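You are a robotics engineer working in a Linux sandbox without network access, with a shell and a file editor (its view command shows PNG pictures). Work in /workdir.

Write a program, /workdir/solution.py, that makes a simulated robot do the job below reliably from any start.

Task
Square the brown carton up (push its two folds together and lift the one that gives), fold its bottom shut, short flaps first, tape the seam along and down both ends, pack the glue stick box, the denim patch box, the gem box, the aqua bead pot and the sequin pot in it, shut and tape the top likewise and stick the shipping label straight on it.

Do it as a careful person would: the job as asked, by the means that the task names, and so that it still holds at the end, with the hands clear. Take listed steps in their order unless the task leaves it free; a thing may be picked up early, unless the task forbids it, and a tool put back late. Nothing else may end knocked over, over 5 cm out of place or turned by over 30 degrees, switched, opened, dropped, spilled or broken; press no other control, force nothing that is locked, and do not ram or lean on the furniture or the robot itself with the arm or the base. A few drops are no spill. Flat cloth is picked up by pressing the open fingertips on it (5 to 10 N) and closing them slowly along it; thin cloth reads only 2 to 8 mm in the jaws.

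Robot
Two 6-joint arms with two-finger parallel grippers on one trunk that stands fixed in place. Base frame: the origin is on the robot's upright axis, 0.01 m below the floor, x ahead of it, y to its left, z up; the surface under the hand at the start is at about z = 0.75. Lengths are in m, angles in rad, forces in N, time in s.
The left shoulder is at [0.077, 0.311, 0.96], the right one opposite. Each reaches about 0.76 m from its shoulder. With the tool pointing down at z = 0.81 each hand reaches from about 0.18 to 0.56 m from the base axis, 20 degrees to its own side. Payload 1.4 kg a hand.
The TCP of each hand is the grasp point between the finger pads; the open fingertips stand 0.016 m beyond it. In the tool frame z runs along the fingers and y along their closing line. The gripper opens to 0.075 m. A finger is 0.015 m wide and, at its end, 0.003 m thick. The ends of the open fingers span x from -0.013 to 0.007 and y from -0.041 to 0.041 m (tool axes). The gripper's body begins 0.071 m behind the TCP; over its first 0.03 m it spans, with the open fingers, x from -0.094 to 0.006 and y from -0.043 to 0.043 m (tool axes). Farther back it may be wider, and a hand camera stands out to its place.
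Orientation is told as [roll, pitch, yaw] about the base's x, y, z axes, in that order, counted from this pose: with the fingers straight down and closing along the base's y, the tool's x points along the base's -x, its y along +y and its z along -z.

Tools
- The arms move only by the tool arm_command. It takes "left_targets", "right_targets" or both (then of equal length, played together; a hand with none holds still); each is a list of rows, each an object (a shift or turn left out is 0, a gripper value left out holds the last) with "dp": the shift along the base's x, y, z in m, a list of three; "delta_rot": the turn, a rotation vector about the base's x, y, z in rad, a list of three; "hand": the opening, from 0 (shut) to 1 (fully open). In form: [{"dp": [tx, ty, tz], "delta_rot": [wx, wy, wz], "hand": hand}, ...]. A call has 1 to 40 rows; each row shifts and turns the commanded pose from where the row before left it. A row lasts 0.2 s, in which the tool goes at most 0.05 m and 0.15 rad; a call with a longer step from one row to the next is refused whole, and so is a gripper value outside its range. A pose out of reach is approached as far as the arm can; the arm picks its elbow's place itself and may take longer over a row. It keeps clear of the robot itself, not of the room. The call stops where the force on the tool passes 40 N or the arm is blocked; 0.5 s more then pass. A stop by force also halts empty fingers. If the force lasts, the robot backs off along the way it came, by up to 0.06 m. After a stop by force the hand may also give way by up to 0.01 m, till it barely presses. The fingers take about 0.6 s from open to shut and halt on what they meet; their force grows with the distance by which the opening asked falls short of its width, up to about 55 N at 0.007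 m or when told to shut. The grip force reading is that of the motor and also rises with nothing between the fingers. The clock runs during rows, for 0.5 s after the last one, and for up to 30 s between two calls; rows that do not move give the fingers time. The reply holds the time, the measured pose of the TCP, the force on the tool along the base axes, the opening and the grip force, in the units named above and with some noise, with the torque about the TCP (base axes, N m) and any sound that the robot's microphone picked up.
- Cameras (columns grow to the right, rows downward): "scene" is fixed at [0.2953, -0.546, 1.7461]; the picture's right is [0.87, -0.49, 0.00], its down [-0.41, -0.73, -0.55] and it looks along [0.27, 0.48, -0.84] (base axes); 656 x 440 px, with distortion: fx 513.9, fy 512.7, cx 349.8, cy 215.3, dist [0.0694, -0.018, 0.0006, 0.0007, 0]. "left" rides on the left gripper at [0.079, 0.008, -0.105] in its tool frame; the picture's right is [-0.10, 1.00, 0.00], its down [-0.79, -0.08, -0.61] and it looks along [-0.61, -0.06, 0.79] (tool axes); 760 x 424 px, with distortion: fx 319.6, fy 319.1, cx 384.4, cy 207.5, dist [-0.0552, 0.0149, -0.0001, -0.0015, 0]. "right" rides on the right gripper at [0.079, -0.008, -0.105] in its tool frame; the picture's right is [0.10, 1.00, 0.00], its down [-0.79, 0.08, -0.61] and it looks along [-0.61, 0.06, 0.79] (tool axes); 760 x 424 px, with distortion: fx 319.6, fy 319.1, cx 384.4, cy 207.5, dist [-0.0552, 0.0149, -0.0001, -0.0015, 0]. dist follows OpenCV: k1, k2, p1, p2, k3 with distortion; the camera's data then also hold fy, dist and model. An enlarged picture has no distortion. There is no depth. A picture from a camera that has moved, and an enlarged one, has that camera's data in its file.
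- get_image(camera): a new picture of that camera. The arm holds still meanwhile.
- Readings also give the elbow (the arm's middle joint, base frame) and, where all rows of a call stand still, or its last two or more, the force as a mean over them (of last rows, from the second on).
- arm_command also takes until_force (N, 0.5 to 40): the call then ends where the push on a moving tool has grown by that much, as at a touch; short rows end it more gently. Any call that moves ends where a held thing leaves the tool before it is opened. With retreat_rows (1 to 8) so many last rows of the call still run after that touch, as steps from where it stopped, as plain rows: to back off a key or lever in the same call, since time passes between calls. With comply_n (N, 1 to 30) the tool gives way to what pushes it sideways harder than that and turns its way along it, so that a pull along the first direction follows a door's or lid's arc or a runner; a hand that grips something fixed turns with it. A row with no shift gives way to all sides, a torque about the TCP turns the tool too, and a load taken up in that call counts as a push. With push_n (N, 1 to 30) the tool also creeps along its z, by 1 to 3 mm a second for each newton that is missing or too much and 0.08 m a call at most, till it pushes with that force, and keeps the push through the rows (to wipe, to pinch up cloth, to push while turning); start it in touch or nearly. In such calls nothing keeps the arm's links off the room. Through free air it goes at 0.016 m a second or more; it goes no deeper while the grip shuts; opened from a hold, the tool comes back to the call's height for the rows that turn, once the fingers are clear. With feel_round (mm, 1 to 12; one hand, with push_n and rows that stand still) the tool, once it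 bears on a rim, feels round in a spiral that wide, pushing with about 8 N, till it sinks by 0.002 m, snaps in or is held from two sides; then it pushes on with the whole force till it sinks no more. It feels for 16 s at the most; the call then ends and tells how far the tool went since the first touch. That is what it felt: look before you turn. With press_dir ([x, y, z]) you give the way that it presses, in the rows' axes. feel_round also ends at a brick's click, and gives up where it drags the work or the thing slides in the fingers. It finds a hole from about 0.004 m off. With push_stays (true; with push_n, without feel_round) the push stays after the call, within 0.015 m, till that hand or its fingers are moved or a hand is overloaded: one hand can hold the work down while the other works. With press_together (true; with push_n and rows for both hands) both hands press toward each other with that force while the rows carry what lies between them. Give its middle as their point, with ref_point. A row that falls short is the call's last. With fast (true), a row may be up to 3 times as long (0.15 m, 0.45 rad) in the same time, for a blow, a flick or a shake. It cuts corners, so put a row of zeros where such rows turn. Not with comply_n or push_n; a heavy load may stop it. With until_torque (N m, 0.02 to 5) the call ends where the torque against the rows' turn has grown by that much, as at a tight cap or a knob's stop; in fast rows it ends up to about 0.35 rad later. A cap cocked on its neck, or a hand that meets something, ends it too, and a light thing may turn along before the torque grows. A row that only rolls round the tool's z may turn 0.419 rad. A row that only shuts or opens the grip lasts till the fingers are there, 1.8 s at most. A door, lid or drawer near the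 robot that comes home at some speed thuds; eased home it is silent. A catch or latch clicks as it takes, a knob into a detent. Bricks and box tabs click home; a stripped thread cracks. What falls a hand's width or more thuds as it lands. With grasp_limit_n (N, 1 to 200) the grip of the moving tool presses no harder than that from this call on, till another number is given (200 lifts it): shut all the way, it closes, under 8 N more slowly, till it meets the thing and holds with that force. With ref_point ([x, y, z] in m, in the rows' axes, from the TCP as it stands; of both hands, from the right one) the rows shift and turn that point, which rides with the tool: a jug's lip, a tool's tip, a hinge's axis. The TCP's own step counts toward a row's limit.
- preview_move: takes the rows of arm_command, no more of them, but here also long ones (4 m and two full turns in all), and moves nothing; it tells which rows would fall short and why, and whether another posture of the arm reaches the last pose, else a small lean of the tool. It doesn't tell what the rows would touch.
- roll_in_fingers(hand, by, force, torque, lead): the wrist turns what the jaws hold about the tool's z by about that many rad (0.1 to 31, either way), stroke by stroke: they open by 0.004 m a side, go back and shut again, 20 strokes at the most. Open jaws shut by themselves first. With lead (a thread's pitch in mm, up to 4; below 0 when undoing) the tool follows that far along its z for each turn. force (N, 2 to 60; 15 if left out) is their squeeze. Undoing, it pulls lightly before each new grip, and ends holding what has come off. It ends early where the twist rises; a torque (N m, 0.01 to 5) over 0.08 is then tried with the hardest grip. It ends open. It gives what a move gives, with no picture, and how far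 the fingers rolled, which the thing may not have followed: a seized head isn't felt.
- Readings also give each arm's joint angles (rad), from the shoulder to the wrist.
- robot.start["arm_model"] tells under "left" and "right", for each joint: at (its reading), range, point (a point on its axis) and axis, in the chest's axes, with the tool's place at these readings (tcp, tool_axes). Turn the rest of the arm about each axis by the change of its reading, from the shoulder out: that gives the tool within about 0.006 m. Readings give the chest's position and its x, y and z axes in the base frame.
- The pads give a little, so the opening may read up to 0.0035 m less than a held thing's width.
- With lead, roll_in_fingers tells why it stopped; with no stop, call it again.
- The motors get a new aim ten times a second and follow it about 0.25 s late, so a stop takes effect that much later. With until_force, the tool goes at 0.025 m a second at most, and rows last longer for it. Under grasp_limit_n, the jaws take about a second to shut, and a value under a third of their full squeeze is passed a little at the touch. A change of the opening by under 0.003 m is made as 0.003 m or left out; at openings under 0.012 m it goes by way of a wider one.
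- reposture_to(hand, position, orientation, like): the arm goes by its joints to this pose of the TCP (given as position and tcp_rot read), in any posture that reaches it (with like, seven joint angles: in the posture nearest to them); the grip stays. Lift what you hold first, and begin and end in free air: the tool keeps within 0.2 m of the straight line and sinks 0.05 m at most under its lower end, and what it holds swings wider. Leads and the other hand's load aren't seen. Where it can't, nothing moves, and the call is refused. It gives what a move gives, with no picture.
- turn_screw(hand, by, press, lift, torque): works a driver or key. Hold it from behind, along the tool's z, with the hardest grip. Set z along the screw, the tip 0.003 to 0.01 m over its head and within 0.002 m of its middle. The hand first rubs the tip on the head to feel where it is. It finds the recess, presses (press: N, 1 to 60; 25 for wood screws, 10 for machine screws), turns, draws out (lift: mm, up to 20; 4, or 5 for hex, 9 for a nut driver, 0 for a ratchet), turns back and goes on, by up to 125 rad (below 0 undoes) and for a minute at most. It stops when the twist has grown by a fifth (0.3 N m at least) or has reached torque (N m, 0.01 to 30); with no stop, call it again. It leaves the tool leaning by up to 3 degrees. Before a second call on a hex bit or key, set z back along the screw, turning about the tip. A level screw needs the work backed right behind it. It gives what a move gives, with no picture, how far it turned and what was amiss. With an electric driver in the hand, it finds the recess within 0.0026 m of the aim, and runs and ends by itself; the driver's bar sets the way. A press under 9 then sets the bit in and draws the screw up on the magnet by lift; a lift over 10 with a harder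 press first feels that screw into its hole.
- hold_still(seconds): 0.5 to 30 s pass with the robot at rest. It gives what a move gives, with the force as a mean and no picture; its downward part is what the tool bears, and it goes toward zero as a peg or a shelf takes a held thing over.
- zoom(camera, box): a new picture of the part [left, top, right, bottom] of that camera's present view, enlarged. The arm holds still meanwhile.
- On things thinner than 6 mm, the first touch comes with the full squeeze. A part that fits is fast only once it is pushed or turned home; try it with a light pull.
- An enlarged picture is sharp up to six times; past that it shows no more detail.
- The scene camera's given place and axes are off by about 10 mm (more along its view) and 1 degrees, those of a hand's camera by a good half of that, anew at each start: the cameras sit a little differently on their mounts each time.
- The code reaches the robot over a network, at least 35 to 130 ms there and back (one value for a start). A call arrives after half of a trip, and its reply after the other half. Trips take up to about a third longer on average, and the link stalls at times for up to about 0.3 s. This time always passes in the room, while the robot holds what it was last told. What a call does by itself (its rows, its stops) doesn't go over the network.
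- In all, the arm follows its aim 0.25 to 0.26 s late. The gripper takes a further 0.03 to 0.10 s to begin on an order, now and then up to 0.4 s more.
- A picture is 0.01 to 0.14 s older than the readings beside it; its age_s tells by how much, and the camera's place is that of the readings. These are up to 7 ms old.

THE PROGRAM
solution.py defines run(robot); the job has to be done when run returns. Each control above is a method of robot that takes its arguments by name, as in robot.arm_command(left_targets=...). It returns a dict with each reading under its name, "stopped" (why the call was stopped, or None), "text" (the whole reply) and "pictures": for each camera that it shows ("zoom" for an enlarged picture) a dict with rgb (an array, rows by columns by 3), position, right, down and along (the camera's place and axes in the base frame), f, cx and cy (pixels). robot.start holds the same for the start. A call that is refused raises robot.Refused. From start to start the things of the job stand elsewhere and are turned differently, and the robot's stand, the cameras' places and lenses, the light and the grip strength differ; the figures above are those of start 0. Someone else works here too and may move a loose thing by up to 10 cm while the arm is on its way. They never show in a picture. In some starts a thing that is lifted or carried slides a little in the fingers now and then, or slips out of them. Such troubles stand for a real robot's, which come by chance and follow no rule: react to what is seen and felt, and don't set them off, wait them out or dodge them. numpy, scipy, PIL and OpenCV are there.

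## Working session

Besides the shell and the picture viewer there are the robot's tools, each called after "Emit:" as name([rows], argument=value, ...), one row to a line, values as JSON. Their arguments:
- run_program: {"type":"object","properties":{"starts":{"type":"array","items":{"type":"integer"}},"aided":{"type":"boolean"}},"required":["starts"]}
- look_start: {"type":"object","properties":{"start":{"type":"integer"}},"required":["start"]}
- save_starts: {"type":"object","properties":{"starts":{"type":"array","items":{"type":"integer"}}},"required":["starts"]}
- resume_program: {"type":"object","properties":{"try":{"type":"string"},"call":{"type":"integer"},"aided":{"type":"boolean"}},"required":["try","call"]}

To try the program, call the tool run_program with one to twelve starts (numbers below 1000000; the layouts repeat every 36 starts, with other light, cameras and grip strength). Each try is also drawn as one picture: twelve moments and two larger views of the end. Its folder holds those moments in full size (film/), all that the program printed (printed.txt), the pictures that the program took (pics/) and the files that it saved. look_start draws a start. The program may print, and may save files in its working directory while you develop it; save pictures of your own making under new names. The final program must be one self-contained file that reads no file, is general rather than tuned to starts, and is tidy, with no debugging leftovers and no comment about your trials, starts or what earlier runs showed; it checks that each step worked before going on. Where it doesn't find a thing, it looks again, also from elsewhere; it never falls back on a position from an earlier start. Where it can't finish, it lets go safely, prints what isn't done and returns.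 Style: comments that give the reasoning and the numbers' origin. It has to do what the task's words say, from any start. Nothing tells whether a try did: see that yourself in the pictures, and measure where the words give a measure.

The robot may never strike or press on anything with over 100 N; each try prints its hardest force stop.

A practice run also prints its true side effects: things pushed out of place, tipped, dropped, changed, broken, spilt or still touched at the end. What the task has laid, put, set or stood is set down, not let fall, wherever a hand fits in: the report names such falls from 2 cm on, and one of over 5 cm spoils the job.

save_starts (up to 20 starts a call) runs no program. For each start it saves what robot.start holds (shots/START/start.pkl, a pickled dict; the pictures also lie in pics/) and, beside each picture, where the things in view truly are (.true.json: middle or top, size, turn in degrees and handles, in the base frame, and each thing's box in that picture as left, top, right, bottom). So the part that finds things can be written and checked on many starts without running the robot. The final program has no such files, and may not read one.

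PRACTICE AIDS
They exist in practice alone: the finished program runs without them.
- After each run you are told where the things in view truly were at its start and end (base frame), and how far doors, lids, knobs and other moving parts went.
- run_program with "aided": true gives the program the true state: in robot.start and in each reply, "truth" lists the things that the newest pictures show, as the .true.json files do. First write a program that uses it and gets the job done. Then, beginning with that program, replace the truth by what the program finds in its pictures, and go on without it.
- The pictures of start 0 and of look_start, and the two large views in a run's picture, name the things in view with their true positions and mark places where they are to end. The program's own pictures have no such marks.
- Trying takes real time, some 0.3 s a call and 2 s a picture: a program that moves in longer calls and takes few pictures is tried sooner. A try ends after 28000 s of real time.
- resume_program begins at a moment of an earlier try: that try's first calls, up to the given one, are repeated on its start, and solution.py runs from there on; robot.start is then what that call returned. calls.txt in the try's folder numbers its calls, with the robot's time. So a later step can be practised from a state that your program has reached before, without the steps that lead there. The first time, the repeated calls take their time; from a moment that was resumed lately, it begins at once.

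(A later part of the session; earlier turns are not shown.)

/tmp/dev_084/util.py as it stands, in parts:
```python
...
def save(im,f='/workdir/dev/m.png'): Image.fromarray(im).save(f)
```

View /workdir/runs/084_start3024/film.png

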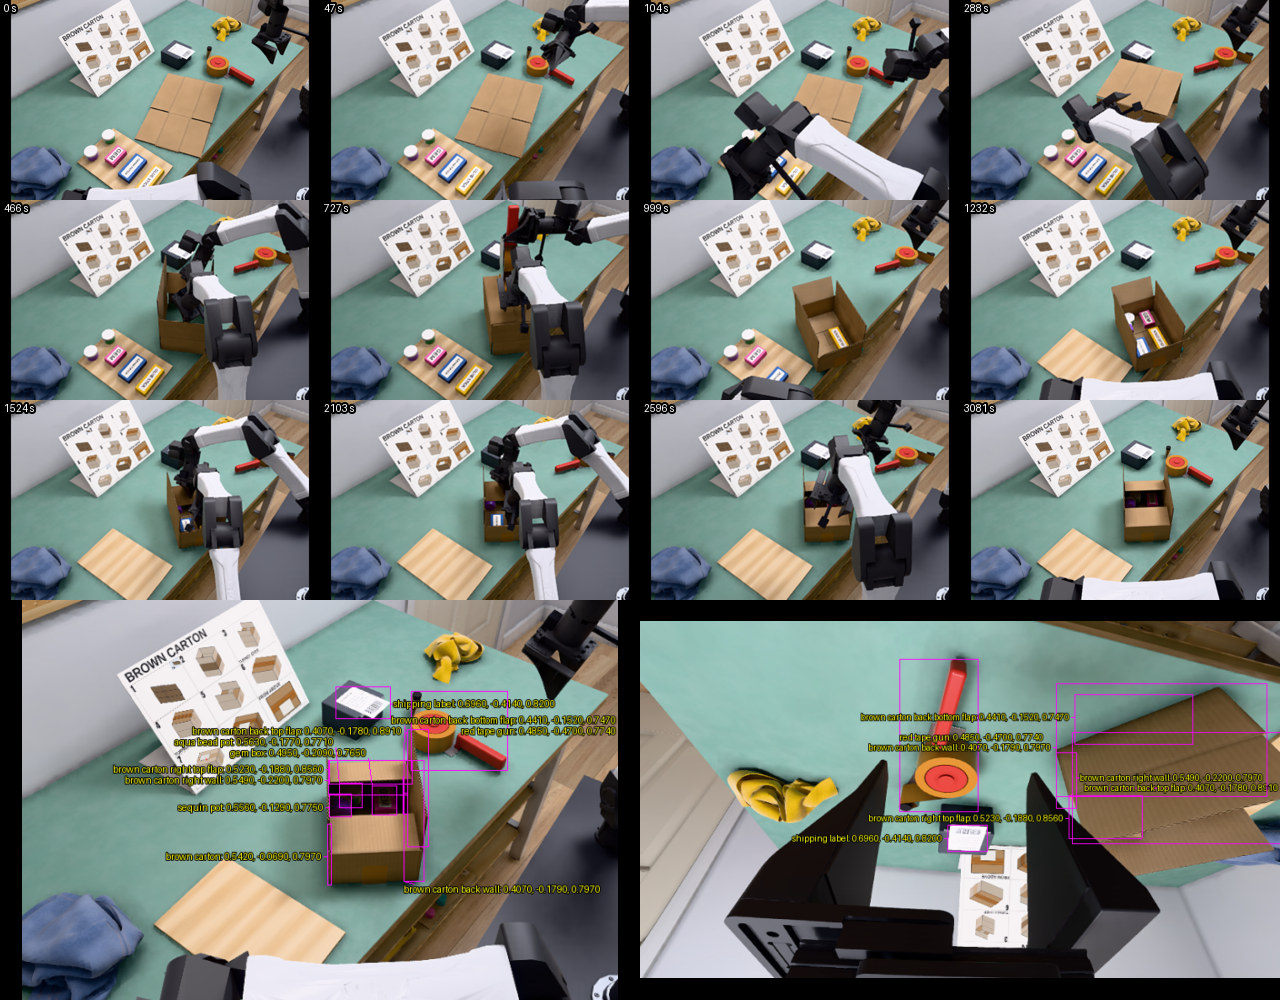

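```bash
cd /workdir && cat dev/k75_flaps.py && cat dev/k95_main.py
```

```text
# ----------------------------------------------------------------------------
# Folding the flaps
# ----------------------------------------------------------------------------
# Angles in degrees through which the jaws lead a flap. It stays at about the last.
OUTWARD, INWARD, APART = (-18, -36, -54, -26), (17, 34, 50, 30), (-4, -14, -24, -8)
HOLD_FORCE = 12.0  # keeps the long flaps down


def plan_bend(bench, walls, angles):
    """`walls` gives, for one hand or both, the wall whose upper flap it bends."""
    carton, end = bench.carton, bench.carton.up
    states = [carton] * 2 + [carton.changed(flaps={(end, tuple(walls.values())): angle * DEG}) for angle in (*angles, angles[-1])]
    if angles[0] > 0:  # the flap's edges then square the carton
        states[3:] = [state.sheared(np.clip(state.corner, 86 * DEG, 94 * DEG)) for state in states[3:]]
    grips, cost = flap_grips(LONG if FRONT_WALL in walls.values() else SHORT)
    off = vec(np.r_[0.045, np.zeros(len(states) - 2), 0.045], 0, 0)
    options = {side: (stacked([state.flap_frames()[end, wall] for state in states]) @ grips[:, None].shifted(off), cost) for side, wall in walls.items()}
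    score, plan = bench.weigh(options, dict.fromkeys(walls, FLAP_OPENING), [state.boxes() for state in states], alone=True)
    return score, (plan, states[-1])


def bend_flaps(bench, choices, angles):
    """Bend flaps in the jaws, which neither shoves nor shears the carton."""
    arms = bench.arms
    plan, bent = approach(bench, CARTON, "bend a flap", lambda: [plan_bend(bench, walls, angles) for walls in choices], FLAP_OPENING)
    grip_flaps(bench, plan)
    bench.carton = bent
    # The crease's moment would lift that end of the carton with about 1 N.
    arms.move(step_of(plan, 2), speed=0.04, push=dict.fromkeys(plan, -3 * (angles[0] > 0) * EZ))
    arms.move({side: stroke[3:-2] for side, stroke in plan.items()}, speed=0.04)
    arms.move(step_of(plan, -2), speed=0.04, push=dict.fromkeys(plan, ZERO))
    arms.jaws(dict.fromkeys(plan, FLAP_OPENING))
    arms.move(step_of(plan, -1), speed=0.1)
    find_carton(bench)


def flap_pushes(frames):
    """Ways for shut fingertips to follow a flap's outer face through its `frames`, and their costs."""
    follow = frames[-1].turn_to(frames) * vec(0, 0.3)[:, None, None, None]
    turned = (rot(follow) @ ATTITUDES[:, None]).reshape(-1, len(frames), 3, 3)
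    strokes = Pose(frames @ (0.064, 0, -CARD / 2), turned) @ Pose(-TIP)
    facing = dot(turned[..., 2], frames.R[..., 2])
    return strokes, 1 - facing.mean(-1) + excess(facing[:, -1], 0.5, -0.15)  # fingers that lie along it would end on the rim


def plan_fold(bench, depth):
    """To stay in, a short flap has to be pushed far into the carton."""
    carton, end = bench.carton.sheared(np.pi / 2), bench.carton.up
    angles = np.linspace(carton.flaps[end, SHORT_WALLS], depth, 7)
    states = [carton.changed(flaps={(end, SHORT_WALLS): pair}) for pair in (angles[0] - 22 * DEG, *angles)]
    frames = {side: stacked([state.flap_frames()[end, wall] for state in states]) for side, wall in carton.left_to_right(SHORT_WALLS).items()}
    boxes = [state.boxes() for state in states[1:2] + states[1:]]
    pushes = {side: vec(0, 0, 2, 3, 4, 4.5, 5, 6)[:, None] * frames[side].R[..., 2] for side in SIDES}  # the crease yields at 4.8 N
    score, plan = bench.weigh({side: flap_pushes(frames[side]) for side in SIDES}, dict.fromkeys(SIDES, 0), boxes, pushes=pushes)
    return score, (plan, pushes, carton.changed(flaps={(end, SHORT_WALLS): 85 * DEG}))


def fold_pair(bench, depth):
    """Fold both short flaps at once, so that the two pushes cancel and the carton stays where it is."""
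    arms = bench.arms
    plan, pushes, folded = approach(bench, CARTON, "fold the short flaps", lambda: [plan_fold(bench, depth)], 0)
    before = bench.carton
    for k in range(1, len(plan[LEFT])):
        arms.move(step_of(plan, k), speed=0.06, push=step_of(pushes, k))
        if k > 1 and sum((arms.aim[side].p - arms.pose(side).p) @ unit(pushes[side][k]) for side in SIDES) > 0.035:
            break  # a long flap is in their way
    else:
        bench.carton = folded
        bench.wait(30)
    arms.move({side: plan[side][k:0:-1] for side in SIDES}, speed=0.1, push=dict.fromkeys(SIDES, ZERO))
    find_carton(bench, before)


def near_and_far(carton):
    return sorted(LONG_WALLS, key=lambda wall: -carton.walls().p[wall] @ carton.lid.R[:, 1])


def shutting(carton, wall, side, count, bracing):
    """The carton's states as a hand shuts a long flap and presses it down, that hand's ways, and both hands' pushes.

    The other hand has hold of the carton, bears down on it with the force `bracing` and pushes back.
    """
    angles = np.linspace(carton.flaps[carton.up, wall], 89 * DEG, count)
    states = [carton.changed(flaps={(carton.up, wall): angle}) for angle in np.r_[angles[0] - 25 * DEG, angles, angles[-1]]]
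    frames = stacked([state.flap_frames()[carton.up, wall] for state in states])
    push = np.r_[0, 0, 4, [7.5] * (count - 2), HOLD_FORCE][:, None] * frames.R[..., 2]  # the crease yields at 7.5 N
    return states[1:2] + states[1:], flap_pushes(frames), {side: push, OTHER[side]: push * (-0.9, -0.9, 0) - bracing * EZ}


def plan_tuck(bench):
    """The left jaws start the far long flap, while the right tip holds its short flap down: 10 degrees proud, it would jam."""
    end, (near, wall), short = bench.carton.up, near_and_far(bench.carton), bench.carton.left_to_right(SHORT_WALLS)[RIGHT]
    carton = bench.carton.changed(flaps={(end, short): 95 * DEG})
    states = [carton] * 2 + [carton.changed(flaps={(end, wall): max(angle * DEG, carton.flaps[end, wall])}) for angle in (18, 36)]
    grips, cost = flap_grips(LONG)
    folds = stacked([state.flap_frames()[end, wall] for state in states]) @ grips[:, None].shifted(np.outer((0.045, 0, 0, 0), EX))
    # The grip has to leave the right hand room for shutting the near flap next.
    later, (ways, costs), pushes = shutting(states[-1], near, RIGHT, 4, 3)
    score, plan = bench.weigh({LEFT: (folds[:, np.r_[0:4, [3] * 6]], cost), RIGHT: (ways[:, np.r_[[0] * 4, 0:6]], costs)}, {LEFT: 0.02, RIGHT: 0},
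                              [state.boxes() for state in states + later], pushes={side: np.pad(push, ((4, 0), (0, 0))) for side, push in pushes.items()})
    across, attitude = grid((-0.04, -0.025, 0.025, 0.04), range(len(ATTITUDES)))
    tips = carton.flap_frames()[end, short] @ vec(0.052, across[:, None], -CARD / 2)
    # The tip comes and goes more steeply than it points, to pass well over the crease and inside the long flaps' rims.
    way_in = apply(carton.lid.R, np.minimum(ATTITUDES[attitude, None, :, 2] @ carton.lid.R * (1, 0.5, 1), (1, 1, -0.55)))
    holds = Pose(tips - vec(0.11, 0, 0, 0, 0.055, 0.11)[:, None] * way_in, ATTITUDES[attitude, None]) @ Pose(-TIP)
    order = np.r_[0:4, 3, 3]
    more, plan = bench.weigh({LEFT: (plan[LEFT][None, order], 0), RIGHT: (holds, 0.3 * tilt(ATTITUDES[attitude]) ** 2)},
                             {LEFT: 0.02, RIGHT: 0}, [states[k].boxes() for k in order])
    return max(score, more), (plan, states[-1])


def shut_flap(bench, wall, side):
    """Push a long flap shut and keep it pressed down."""
    arms = bench.arms
    states, ways, pushes = shutting(bench.carton, wall, side, 13, -arms.push[OTHER[side]][2])
    plan = bench.choose("shut a long flap", {side: ways}, {side: 0}, [state.boxes() for state in states], pushes=pushes)
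    bench.travel(step_of(plan, 0), {side: 0})
    for k in range(1, len(states) - 1):
        arms.move(step_of(plan, k), speed=0.05, push=step_of(pushes, k))
        # A tip that trails slides toward the crease, where it needs ever more force.
        if k < len(states) - 3:
            arms.settle(side, tolerance=0.004, tries=2)
        require(length(arms.pose(side).p - arms.aim[side].p) < 0.018, "the fingertip slid off its place on a long flap")
    arms.press({side: -HOLD_FORCE * EZ})
    bench.carton = states[-1]


def fold_long_flaps(bench):
    arms, end = bench.arms, bench.carton.up
    plan, tucked = approach(bench, CARTON, "fold a long flap", lambda: [plan_tuck(bench)], {LEFT: FLAP_OPENING, RIGHT: 0})
    before, (near, far) = bench.carton, near_and_far(bench.carton)
    bench.long_flaps_handled[end] = True
    arms.move({RIGHT: plan[RIGHT][1]}, speed=0.05, push={RIGHT: -1.5 * EZ})
    grip_flaps(bench, {LEFT: plan[LEFT]})
    arms.move({LEFT: plan[LEFT][2:4]}, speed=0.04, push={LEFT: -3 * EZ})
    arms.move({RIGHT: plan[RIGHT][-1]}, speed=0.1, push={RIGHT: ZERO})
    bench.carton = tucked
    shut_flap(bench, near, RIGHT)
    arms.move({LEFT: plan[LEFT][2]}, speed=0.05, push={LEFT: ZERO})
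    arms.jaws({LEFT: FLAP_OPENING})
    bench.carton = bench.carton.changed(flaps={(end, far): max(16 * DEG, before.flaps[end, far])})
    arms.move({LEFT: plan[LEFT][2].shifted(0.05 * bench.carton.flap_frames().R[end, far, :, 0])}, speed=0.1)
    shut_flap(bench, far, LEFT)
    bench.wait(20)
    bench.carton = before.changed(flaps={(end, LONG_WALLS): 53 * DEG})
    arms.move({side: arms.aim[side].shifted(0.065 * EZ - 0.03 * before.walls().R[wall, :, 2])
               for side, wall in zip(SIDES, (far, near))}, speed=0.06, push=dict.fromkeys(SIDES, ZERO))
    find_carton(bench, before)


# ----------------------------------------------------------------------------
# The job
# ----------------------------------------------------------------------------
def taping_wish(x, y, yaw):
    """The left hand fits beside the gun only with the seam at a slant, which grows with the carton's place to the left."""
    return ((x - 0.445) / 0.03) ** 2 + ((y + 0.05) / 0.06) ** 2 + ((yaw - 54 - 120 * y) / 7) ** 2


def rate_closing(bench):
    folded = bench.carton.sheared(np.pi / 2).changed(flaps={(bench.carton.up, SHORT_WALLS): 85 * DEG})
    return rate_taping(bench.supposing(carton=folded)) + plan_tuck(bench.supposing(carton=folded))[0]


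def make_room_for_folding(bench, depth, enough):
    if plan_fold(bench, depth)[0] > enough:
        bring_carton(bench, bench.carton.up, lambda there: plan_fold(there, depth)[0], wish_to_stay(bench))


def fold_short_flaps(bench, end):
    if bench.carton.up is None:
        square_up(bench)
    bring_carton(bench, end, lambda there: min(plan_fold(there, 125 * DEG)[0], 4) + rate_closing(there), taping_wish)
    # One that is more than some 15 degrees short of level jams the long flaps.
    for depth, enough in ((125, 77), (130, 77), (130, 74), (None, 72)):
        if bench.carton.flaps[end, SHORT_WALLS].min() > enough * DEG:
            return
        require(depth, "a short flap springs back")
        make_room_for_folding(bench, depth * DEG, 3)
        if depth > 125 and bench.carton.flaps[end, SHORT_WALLS].min() < 15 * DEG:  # it has run against a long flap's edge
            bend_flaps(bench, [dict(zip(SIDES, LONG_WALLS[::order])) for order in (1, -1)], APART)
        # Pushed by fingertips, the open tube would shear until its short flaps stand between the long ones.
        for wall in SHORT_WALLS if end == BOTTOM else ():
            if bench.carton.flaps[end, wall] < 15 * DEG:
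                bend_flaps(bench, [{side: wall} for side in SIDES], INWARD)
        make_room_for_folding(bench, depth * DEG, 4.5)
        fold_pair(bench, depth * DEG)


def shut_long_flaps(bench, end):
    if bench.carton.flaps[end, LONG_WALLS].max() < 20 * DEG and bench.carton.flaps[end, SHORT_WALLS].min() < 72 * DEG:
        fold_short_flaps(bench, end)
    bring_carton(bench, end, rate_closing, taping_wish)
    for wall in LONG_WALLS:
        if (angle := bench.carton.flaps[end, wall] / DEG) < -15:
            bend_flaps(bench, [{side: wall} for side in SIDES], (*np.linspace(angle, 25, 4)[1:], 0))
    fold_long_flaps(bench)
    require(bench.carton.flaps[end, LONG_WALLS].min() > 40 * DEG, "a long flap stayed up")


def tape(bench, end):
    if bench.carton.up != end or bench.carton.flaps[end, LONG_WALLS].min() < 40 * DEG:
        shut_long_flaps(bench, end)
    if rate_taping(bench) > 4:
        bring_carton(bench, None, rate_taping, taping_wish)
    tape_seam(bench)


JOB = [("finding the things", survey), ("laying the tape gun ready", park_gun), ("squaring the carton up", square_up),
       ("folding the short bottom flaps", lambda bench: fold_short_flaps(bench, BOTTOM)),
       ("folding the long bottom flaps", lambda bench: shut_long_flaps(bench, BOTTOM)),
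       ("taping the bottom", lambda bench: tape(bench, BOTTOM)), ("turning the carton over", roll_over), ("packing", pack),
       ("folding the short top flaps", lambda bench: fold_short_flaps(bench, TOP)),
       ("folding the long top flaps", lambda bench: shut_long_flaps(bench, TOP)),
       ("taping the top", lambda bench: tape(bench, TOP)), ("sticking the label on", stick_label)]
TIDYING = "putting the tape gun back", return_gun
TRIES = 7  # for each step; packing alone has five things that may slip or be moved


@contextlib.contextmanager
def reporting(what):
    """Whatever goes wrong, a failed check, a refusal or a fit without data, the hands still have to be brought to safety."""
    try:
        yield
    except Exception as trouble:
        print(f"While {what}: {trouble}.")


def back_off(bench):
    """Stop pushing, put back what is held, let go and bring both hands to rest, as far as that goes."""
    arms = bench.arms
    for side in SIDES:
        with reporting("easing off"):
            arms.press({side: ZERO})
        arms.anchor(side)
        with contextlib.suppress(Failed):
            bench.check_hold(side)
    for side in sorted(SIDES, key=lambda side: side in bench.held):
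        with reporting("letting go"):
            if not len(bench.load[side]):
                arms.jaws({side: min(arms.opening(side) + 0.03, FULL_OPENING) if arms.opening(side) > 0.001 else 0.01})
            bench.withdraw(side)
        with reporting("backing off"):
            if side in bench.held:
                bench.set_down(side, bench.held[side][2])
            bench.rest(side)


def look_again(bench):
    """After a mishap, see how the carton stands and where anything that was lost has got to."""
    require(not bench.held, "a hand is still full")
    find_carton(bench)
    if GUN not in bench.places:
        find(bench, GUN, *bench.last_ways[GUN])
    for name in set(ITEM_OF) - set(ITEMS):  # one that has tipped over is easily mistaken, and may roll
        bench.places.pop(name, None)
    if set(ITEMS) - set(map(ITEM_OF.get, bench.places)) - bench.packed:
        take_stock(bench)


def attempt(bench, what, step):
    bench.arms.berth = 0.0
    for again in range(TRIES):
        with reporting(what):
            if again and step is not survey:
                look_again(bench)
            step(bench)
            return True
        back_off(bench)
    return False


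def run(robot):
    bench = Bench(robot)
    left_over = list(itertools.dropwhile(lambda step: attempt(bench, *step), JOB))
    if bench.gun_home is not None and not attempt(bench, *TIDYING):
        left_over.append(TIDYING)
    back_off(bench)
    print("Not done: " + ", ".join(what for what, _ in left_over) + "." if left_over else "The carton is packed, taped and labelled.")
```

```bash
cd /workdir && head -5 runs/084_start3024/calls.txt | cut -c1-200; grep -n -i "stopped\|left the tool" runs/084_start3024/calls.txt | cut -c1-250 | head -20; ls runs/084_start3024/pics | grep png | tr '\n' ' '
```

```text
1 1.5 s arm_command
2 2.9 s arm_command
3 4.1 s arm_command
4 5.9 s arm_command
5 7.0 s arm_command
000_left.png 000_right.png 000_scene.png 009_left.png 010_right.png 015_left.png 016_right.png 021_left.png 022_right.png 027_left.png 028_right.png 033_left.png 034_right.png 039_left.png 040_right.png 045_left.png 046_right.png 051_left.png 052_right.png 059_left.png 060_right.png 067_left.png 068_right.png 073_left.png 074_right.png 079_left.png 080_right.png 085_left.png 086_right.png 092_left.png 093_right.png 099_right.png 1012_left.png 1013_right.png 1019_left.png 1020_right.png 1036_left.png 1037_right.png 1043_left.png 1044_right.png 104_right.png 1061_left.png 1062_right.png 1074_left.png 1075_right.png 1081_left.png 1082_right.png 1099_left.png 1100_right.png 1106_left.png 1107_right.png 1123_left.png 1124_right.png 1130_left.png 1131_right.png 1148_left.png 1149_right.png 1161_left.png 1162_right.png 1168_left.png 1169_right.png 1185_left.png 1186_right.png 1192_left.png 1193_right.png 1210_left.png 1211_right.png 1217_left.png 1218_right.png 1234_left.png 1235_right.png 1248_left.png 1249_right.png 1255_left.png 1256_right.png 125_left.png 126_right.png 1272_left.png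 1273_right.png 1279_left.png 1280_right.png 1297_left.png 1298_right.png 1304_left.png 1305_right.png 1321_left.png 1322_right.png 1334_left.png 1335_right.png 1341_left.png 1342_right.png 1359_left.png 1360_right.png 1366_left.png 1367_right.png 1383_left.png 1384_right.png 1390_left.png 1391_right.png 1407_left.png 1408_right.png 1422_right.png 1426_right.png 1441_right.png 164_left.png 165_right.png 171_left.png 182_left.png 183_right.png 189_right.png 201_left.png 202_right.png 207_right.png 221_left.png 222_right.png 227_right.png 241_left.png 242_right.png 249_right.png 250_left.png 268_left.png 269_right.png 274_left.png 285_left.png 286_right.png 292_left.png 293_right.png 370_left.png 371_right.png 376_right.png 380_right.png 393_left.png 395_right.png 443_left.png 444_right.png 450_left.png 451_right.png 469_left.png 470_right.png 475_left.png 487_left.png 488_right.png 494_left.png 495_right.png 508_left.png 509_right.png 515_left.png 533_left.png 534_right.png 538_left.png 541_left.png 546_left.png 564_left.png 565_right.png 570_left.png 574_left.png 594_left.png 595_right.png 600_left.png 604_left.png 609_left.png 613_left.png 639_left.png 640_right.png 645_left.png 649_left.png 673_left.png 674_right.png 679_left.png 683_left.png 706_left.png 707_right.png 710_right.png 713_right.png 717_right.png 720_right.png 725_right.png 735_left.png 736_right.png 743_right.png 744_left.png 761_left.png 762_right.png 767_right.png 777_left.png 778_right.png 784_left.png 785_right.png 802_left.png 803_right.png 809_left.png 810_right.png 827_left.png 828_right.png 840_left.png 841_right.png 846_right.png 856_left.png 857_right.png 864_right.png 865_left.png 871_left.png 872_right.png 878_right.png 879_left.png 885_left.png 886_right.png 907_left.png 908_right.png 913_right.png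 923_left.png 924_right.png 931_left.png 932_right.png 949_left.png 950_right.png 956_left.png 957_right.png 974_left.png 975_right.png 987_left.png 988_right.png 994_left.png 995_right.png 
```

```bash
cd /workdir && python3 - <<'E'
from PIL import Image, ImageDraw
d='runs/084_start3024/pics/'
names=['683_left','706_left','707_right','710_right','713_right','717_right','720_right','725_right']
W,H=760,424
im=Image.new('RGB',(2*W,4*H))
for i,n in enumerate(names):
    p=Image.open(d+n+'.png').convert('RGB').resize((W,H)); ImageDraw.Draw(p).text((4,4),n,fill=(255,255,0)); im.paste(p,((i%2)*W,(i//2)*H))
im.save('dev/m.png')
E
```

```text
(no output)
```

View /workdir/dev/m.png

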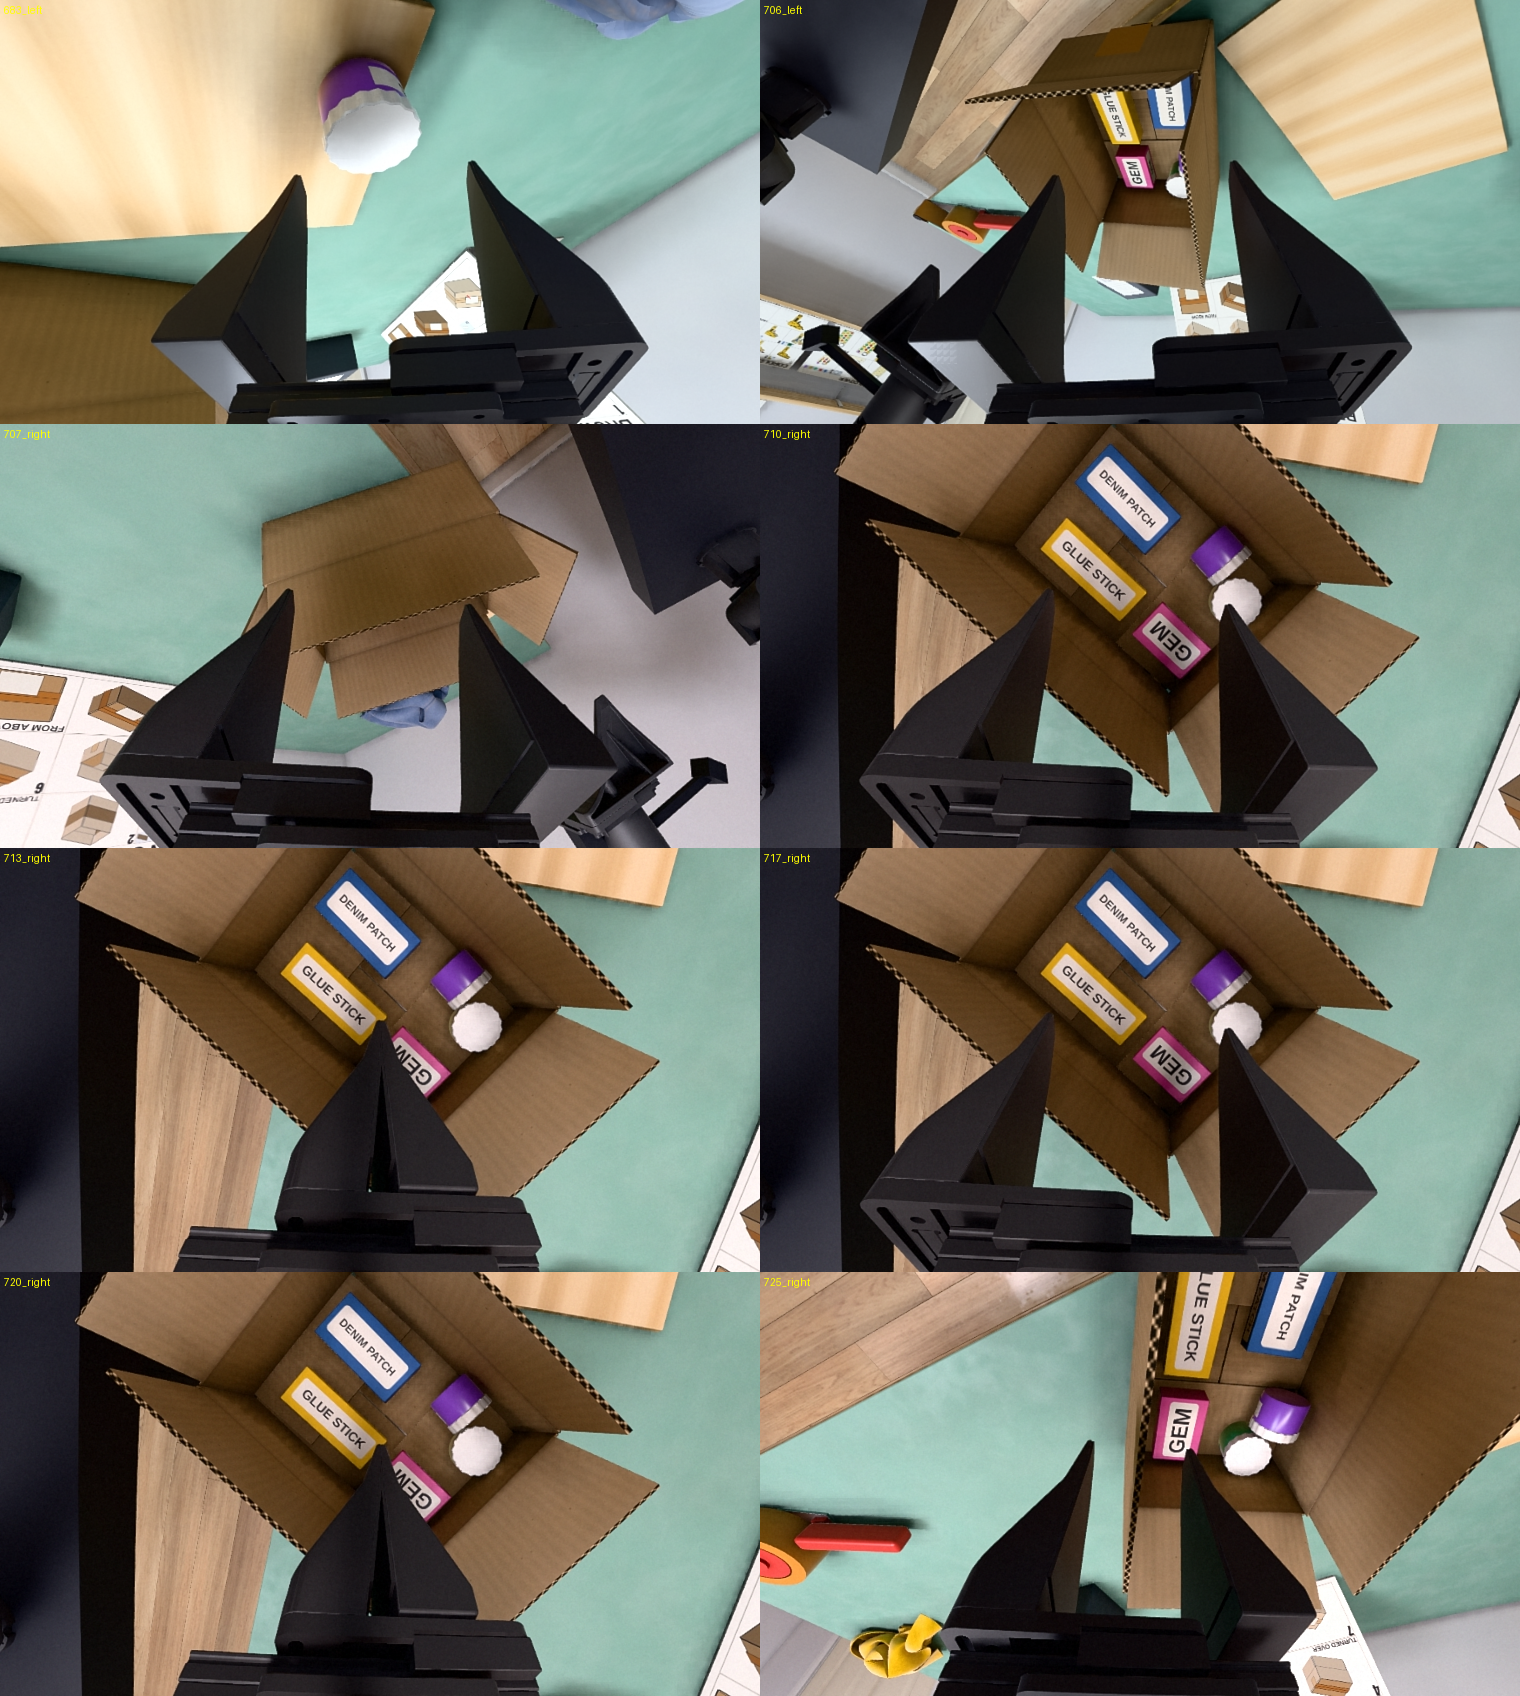

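```bash
cd /workdir && grep -l "While packing" runs/0[5-8]*/printed.txt 2>/dev/null | while read f; do echo "$f: $(grep 'While packing' $f | cut -c15-110 | tr '\n' '|')"; done | cut -c1-330; ls -d runs/0[6-8]*_start* | wc -l; cat dev/J; cat dev/k50_bench.py
```

```text
runs/074_start1014/printed.txt:  not all things are in the carton.|
runs/074_start1032/printed.txt:  the carton can't be brought to where the hands reach it.| a move was cut short (stopped in row 4 (left hand): the held thing left the tool; the commanded|
runs/082_start3000/printed.txt:  the glue stick box has got to where it is hard to reach.|
runs/082_start3007/printed.txt:  the jaws missed the glue stick box.|
runs/084_start3024/printed.txt:  a move was cut short (stopped in row 4 (left hand): the held thing left the tool; the commanded| the sequin pot is no longer in the left hand.|
191
#!/bin/bash
# J "python settings" start [run call]
cd /workdir; echo "$1" > dev/set.py; python3 dev/build.py job.py,set.py $2 $3 $4 && python3 dev/names.py


# ----------------------------------------------------------------------------
# The bench: what is known about the table, and moves that respect it
# ----------------------------------------------------------------------------
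REST = {side: Pose((0.27, -MIRROR[side] * 0.46, 1.02), down(0, 15 * DEG)) for side in SIDES}


def leverage(name, pose):
    """Where a hand that holds a thing pushes, and with what force and where it holds it up. Only the tape gun's weight counts."""
    return (pose @ ROLLER, (GUN_WEIGHT * EZ, pose @ GUN_CENTRE)) if name == GUN else (TIP, (ZERO, ZERO))


class Bench:
    def __init__(self, robot):
        self.robot, self.arms = robot, Arms(robot)
        self.mounts = {side: read_pose(robot.start, side).inv() @ camera_pose(robot.start["pictures"][side], side) for side in SIDES}
        self.mount_errors, self.gains = dict.fromkeys(SIDES, Pose()), {}
        self.table, self.carton = 0.75, None
        self.places = {}  # pose of each thing in SHAPES that stands on the table
        # Until the table has been surveyed, all that is low over it or far back counts as taken.
        self.clutter = Boxes.spanning((0.15, 1.2, -1, 1, 0.7, 0.845), (0.56, 1.2, -1, 1, 0.7, 1.05))
        self.edge = Pose()  # on the table's front edge, x pointing across the table
        self.load = {side: NO_BALLS for side in SIDES}
        self.gun_home, self.packed = None, set()
        self.long_flaps_handled = np.zeros(2, bool)  # at the bottom and at the top
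        self.last_ways = {}  # for each thing, the ends of the way that a hand last took it
        self.label_grip = None  # the right fingertips' pose on the label while they hold it
        self.held = {}  # for each loaded hand: the thing's name, its pose in the hand and the place that it came from

    def supposing(self, **changes):
        other = copy.copy(self)
        vars(other).update(changes)
        return other

    def without(self, thing):
        return self.supposing(places={name: place for name, place in self.places.items() if name != thing})

    def view(self, side):
        picture = self.robot.get_image(camera=side)["pictures"][side]
        reading = {side: camera_pose(picture, side) @ self.mounts[side].inv()}
        view = View(picture, side, {k: self.arms.joints(k, reading.get(k)) for k in SIDES}, {k: self.arms.opening(k) for k in SIDES},
                    self.mounts[side] @ self.mount_errors[side])
        if side in self.gains:
            name_colours(view, self.gains[side])
        return view

    def views(self, *sides):
        self.wait(0.5)  # a picture is up to 0.14 s older than its readings, so the arms have to be at rest
        return [self.view(side) for side in sides or SIDES]

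    def look(self, at, eyes, distance):
        """Views of a point, each hand's from about the direction that `eyes` gives for it."""
        azimuth, elevation, far, roll = grid(np.arange(0, 360, 20) * DEG, np.arange(15, 90, 10) * DEG, (0.8, 1, 1.2), np.arange(-180, 180, 20) * DEG)
        out = vec(np.cos(azimuth) * np.cos(elevation), np.sin(azimuth) * np.cos(elevation), np.sin(elevation))
        # The point is to show above the fingers, which fill much of the picture's lower half.
        cameras = Pose(at + out * distance * far[:, None], axes(-out, np.cross(EZ, out)) @ rot(EZ, roll) @ rot(EX, -0.2))
        options = {}
        for side, eye in eyes.items():
            tools = cameras @ (self.mounts[side] @ self.mount_errors[side]).inv()
            detour = length(arm_posture(side, tools)[0] - arm_posture(side, self.arms.aim[side])[0])
            options[side] = tools[:, None], (10 * (1 - out @ unit(eye)) + 10 * (far - 1) ** 2 + 0.15 * detour
                                             + excess(self.obstacles().distance(tools.p), 0.09, -0.02))
        openings = {side: self.arms.width[side] if len(self.load[side]) else FULL_OPENING for side in eyes}
        self.travel(step_of(self.choose("look at the work", options, openings), 0), openings)
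        return self.views(*eyes)

    def slab(self):
        return Boxes.spanning((0.15, 1.2, -1, 1, self.table - 0.1, self.table))

    def things(self, names):
        return sum((SHAPES[name].at(self.places[name]) for name in names if name in self.places), Boxes())

    def obstacles(self):
        return self.clutter + self.things(self.places) + self.slab() + (self.carton.boxes() if self.carton else Boxes())

    def arm(self, side, opening=None, push=None):
        """An arm as it is now, or with another opening or push."""
        point, burden = leverage(*self.held.get(side, (None, None))[:2])
        return Arm(side, self.arms.width[side] if opening is None else opening, self.load[side],
                   [(self.arms.push[side] if push is None else push, point), burden], self.arms.berth)

    def free_air(self, side, opening=None):
        return Space(self.arm(side, opening), self.obstacles(), other=self.arm(OTHER[side]).at(self.arms.aim[OTHER[side]]))

    def weigh(self, options, openings, cartons=None, touched=(CARTON,), alone=False, pushes=()):
        """Score and plan: the best stroke for each hand in `options` (strokes and their costs), the hands keeping clear of each other.

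        `openings` and `pushes` hold for whole strokes or step by step. `cartons` lists the carton's boxes step by step, and
        `touched` names what the fingertips may meet. With `alone`, the other hand will be out of the way.
        """
        steps = next(iter(options.values()))[0].shape[1]
        work, avoid = self.slab() + self.things(touched), self.clutter + self.things(set(self.places) - set(touched))
        scenes = [(avoid, work + boxes) if CARTON in touched else (avoid + boxes, work) for boxes in cartons or [self.carton.boxes()] * steps]
        openings, pushes = {**self.arms.width, **openings}, {**self.arms.push, **dict(pushes)}
        arms = {side: [self.arm(side, *state) for state in zip(np.broadcast_to(openings[side], steps), np.broadcast_to(pushes[side], (steps, 3)))]
                for side in SIDES}

        def best(side, beside):
            others = [None] * steps if beside is None else map(Arm.at, arms[OTHER[side]], beside)
            index, score = best_stroke([Space(arm, *scene, other) for arm, scene, other in zip(arms[side], scenes, others)], *options[side])
            return options[side][0][index], score

        plans = []
        for first in options:
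            second = OTHER[first]
            stroke, score = best(first, None if alone or second in options else [self.arms.aim[second]] * steps)
            plans.append((score, {first: stroke}))
            if second in options:
                answer, more = best(second, stroke)
                plans[-1] = score + more, {first: stroke, second: answer}
        return min(plans, key=lambda scored: scored[0])

    def decide(self, what, plans):
        score, plan = min(plans, key=lambda scored: scored[0])
        if score >= HOPELESS:
            raise Failed(f"there is no way to {what}")
        return plan

    def choose(self, what, *args, **kwargs):
        return self.decide(what, [self.weigh(*args, **kwargs)])

    def travel(self, goals, widths=None):
        """Bring the hands to their goals through free air, one after the other. Jaws shut beforehand and open afterwards."""
        arms = self.arms
        for side, goal in goals.items():
            width = (widths or {}).get(side, arms.width[side])
            if width < arms.width[side]:
                arms.jaws({side: width})
            space = self.free_air(side)
            if OTHER[side] in list(goals)[1:] and Space(space.arm, Boxes(), other=space.other).spare(arm_posture(side, goal)[0]) < 0.01:
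                self.rest(OTHER[side])
                space = self.free_air(side)
            with contextlib.suppress(Failed):
                arms.move({side: space.route(arms.aim[side], goal)})
            self.check_hold(side)
            if length(arms.aim[side].p - goal.p) > 1e-4 or (arms.pose(side).gap(goal) > (0.012, 0.06)).any():
                arms.anchor(side)
                arms.move({side: space.route(arms.aim[side], goal)})
                self.check_hold(side)
            if width > arms.width[side]:
                arms.jaws({side: width})

    def check_hold(self, side):
        """Jaws that have lost what they held run shut."""
        if side in self.held and self.arms.opening(side) < 0.015:
            raise Failed(f"the {self.forget_hold(side)} is no longer in the {side} hand")

    def note_hold(self, side, name, pose, origin):
        self.held[side], self.load[side] = (name, pose, origin), SHAPES[name].at(pose).balls()
        self.arms.point[side], self.arms.burden[side] = leverage(name, pose)

    def forget_hold(self, side):
        self.load[side], (self.arms.point[side], self.arms.burden[side]) = NO_BALLS, leverage(None, None)
        name, _, origin = self.held.pop(side)
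        self.last_ways[ITEM_OF.get(name, name)] = origin.p, self.arms.aim[side].p
        return name

    def take(self, side, name, at, width, force):
        """From just above it, grip a thing where it is `width` wide, and lift it."""
        self.arms.move({side: self.arms.aim[side].toward(at, 0.4)}, speed=0.06)
        self.arms.settle(side)
        self.arms.move({side: at}, speed=0.05)
        self.arms.jaws({side: 0}, grasp_limit_n=force)
        require(-0.005 < self.arms.opening(side) - width < 0.006, f"the jaws missed the {name}")
        origin = self.places.pop(name)
        self.note_hold(side, name, at.inv() @ origin, origin)
        self.arms.move({side: at.shifted(0.045 * EZ)}, speed=0.06)
        self.check_hold(side)

    def set_down(self, side, place):
        at = place @ self.held[side][1].inv()
        self.travel({side: at.shifted(0.04 * EZ)})
        self.arms.move({side: at}, speed=0.05)
        self.places[self.forget_hold(side)] = place
        self.arms.press({side: ZERO})
        self.arms.jaws({side: self.arms.opening(side) + 0.025})
        self.arms.move({side: at @ Pose(-0.06 * EZ)}, speed=0.1)

    def touch_table(self, goals):
        """Set the fingertips on the table under their goals. Returns the shifts by which it is higher than the pictures said."""
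        low = {side: goal.shifted((self.table - 0.004 - (goal @ TIP)[2]) * EZ) for side, goal in goals.items()}
        self.arms.move({side: pose.shifted(0.022 * EZ) for side, pose in low.items()}, speed=0.06)
        self.arms.settle(*goals, tolerance=0.003, tries=3)
        self.arms.move(low, speed=0.04)
        return {side: np.clip((self.arms.pose(side) @ TIP)[2] - self.table, -0.004, 0.006) * EZ for side in goals}

    def withdraw(self, side):
        """Draw a hand straight away from whatever it is at, upward or backward."""
        here = self.arms.aim[side]
        ways = unit(np.vstack([vec(*grid(*[(-1, 0, 1)] * 3)) + 0.6 * (EZ - here.R[:, 2]), EZ, -here.R[:, 2]]))
        strokes = here.shifted(ways[:, None] * np.linspace(0.01, 0.06, 6)[:, None])
        space = self.free_air(side, self.arms.opening(side))
        q, room = arm_posture(side, strokes)
        if space.spare(arm_posture(side, here)[0]) < 0.01:
            spare = np.minimum(space.spare(q), 0.01)
            merit = spare.mean(1) + 3 * spare.min(1) + np.minimum(room.min(1), 0) + 0.005 * ways @ (EZ - here.R[:, 2])
            self.arms.move({side: strokes[merit.argmax()]}, speed=0.06)

    def rest(self, *sides):
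        self.travel({side: REST[side] for side in sides or SIDES})

    def wait(self, seconds):
        for part in np.diff(np.linspace(0, seconds, int(seconds // 30) + 2)):
            self.arms.reply = self.robot.hold_still(seconds=float(part))


def step_of(plan, index):
    return {side: stroke[index] for side, stroke in plan.items()}


# Joint angles in degrees, mirrored for the two arms. Between them the views cover the whole table, and
# they show the well-textured back of the room with each joint near both ends of its travel.
SURVEY = DEG * np.array([
    (-40, -10, 95, 65, 75, -60), (-30, 0, 85, 75, 95, -75), (30, 0, 80, 75, 80, -15), (20, 20, 55, 75, 80, -15),
    (25, 10, 65, 75, 95, 55), (25, -5, 95, 70, 80, 60), (5, 0, 105, 70, 20, 55), (-40, 0, 150, 70, 15, 35),
    (-40, -20, 155, -10, 25, -45), (-35, -15, 150, -35, 65, -40), (50, -15, 150, -15, 130, 10),
    (30, 10, 160, -65, 120, -100), (45, -20, 125, 60, 145, -95), (0, -10, 100, 60, 130, 0)])


def calibrate(bench):
    """Look round with both hands and measure the errors of their readings. Returns the corrected views and the features seen."""
    arms, views = bench.arms, []

    def assume(errors):
        for side, error in zip(SIDES, errors):
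            arms.sent[side] = arms.sent[side].shifted(error[12:] - ROOT_SHIFT[side])
            JOINT_ZERO[side], bench.mount_errors[side], ROOT_SHIFT[side] = error[:6], nudge(error[6:12]), error[12:]
            arms.aim[side] = arms.pose(side)

    assume(np.zeros((2, len(ARM_ERROR))))
    bench.rest()
    for q in SURVEY:
        bench.travel({side: tool_pose(side, q) for side in SIDES}, dict.fromkeys(SIDES, 0))
        views += bench.views()
    errors, features = adjust_bundle(views, bench.mounts)
    assume(errors)
    for view in views:
        view.joints = {side: q + JOINT_ZERO[side] for side, q in view.joints.items()}
        view.pose = tool_pose(view.side, view.joints[view.side]) @ bench.mounts[view.side] @ bench.mount_errors[view.side]
    return views, features
```

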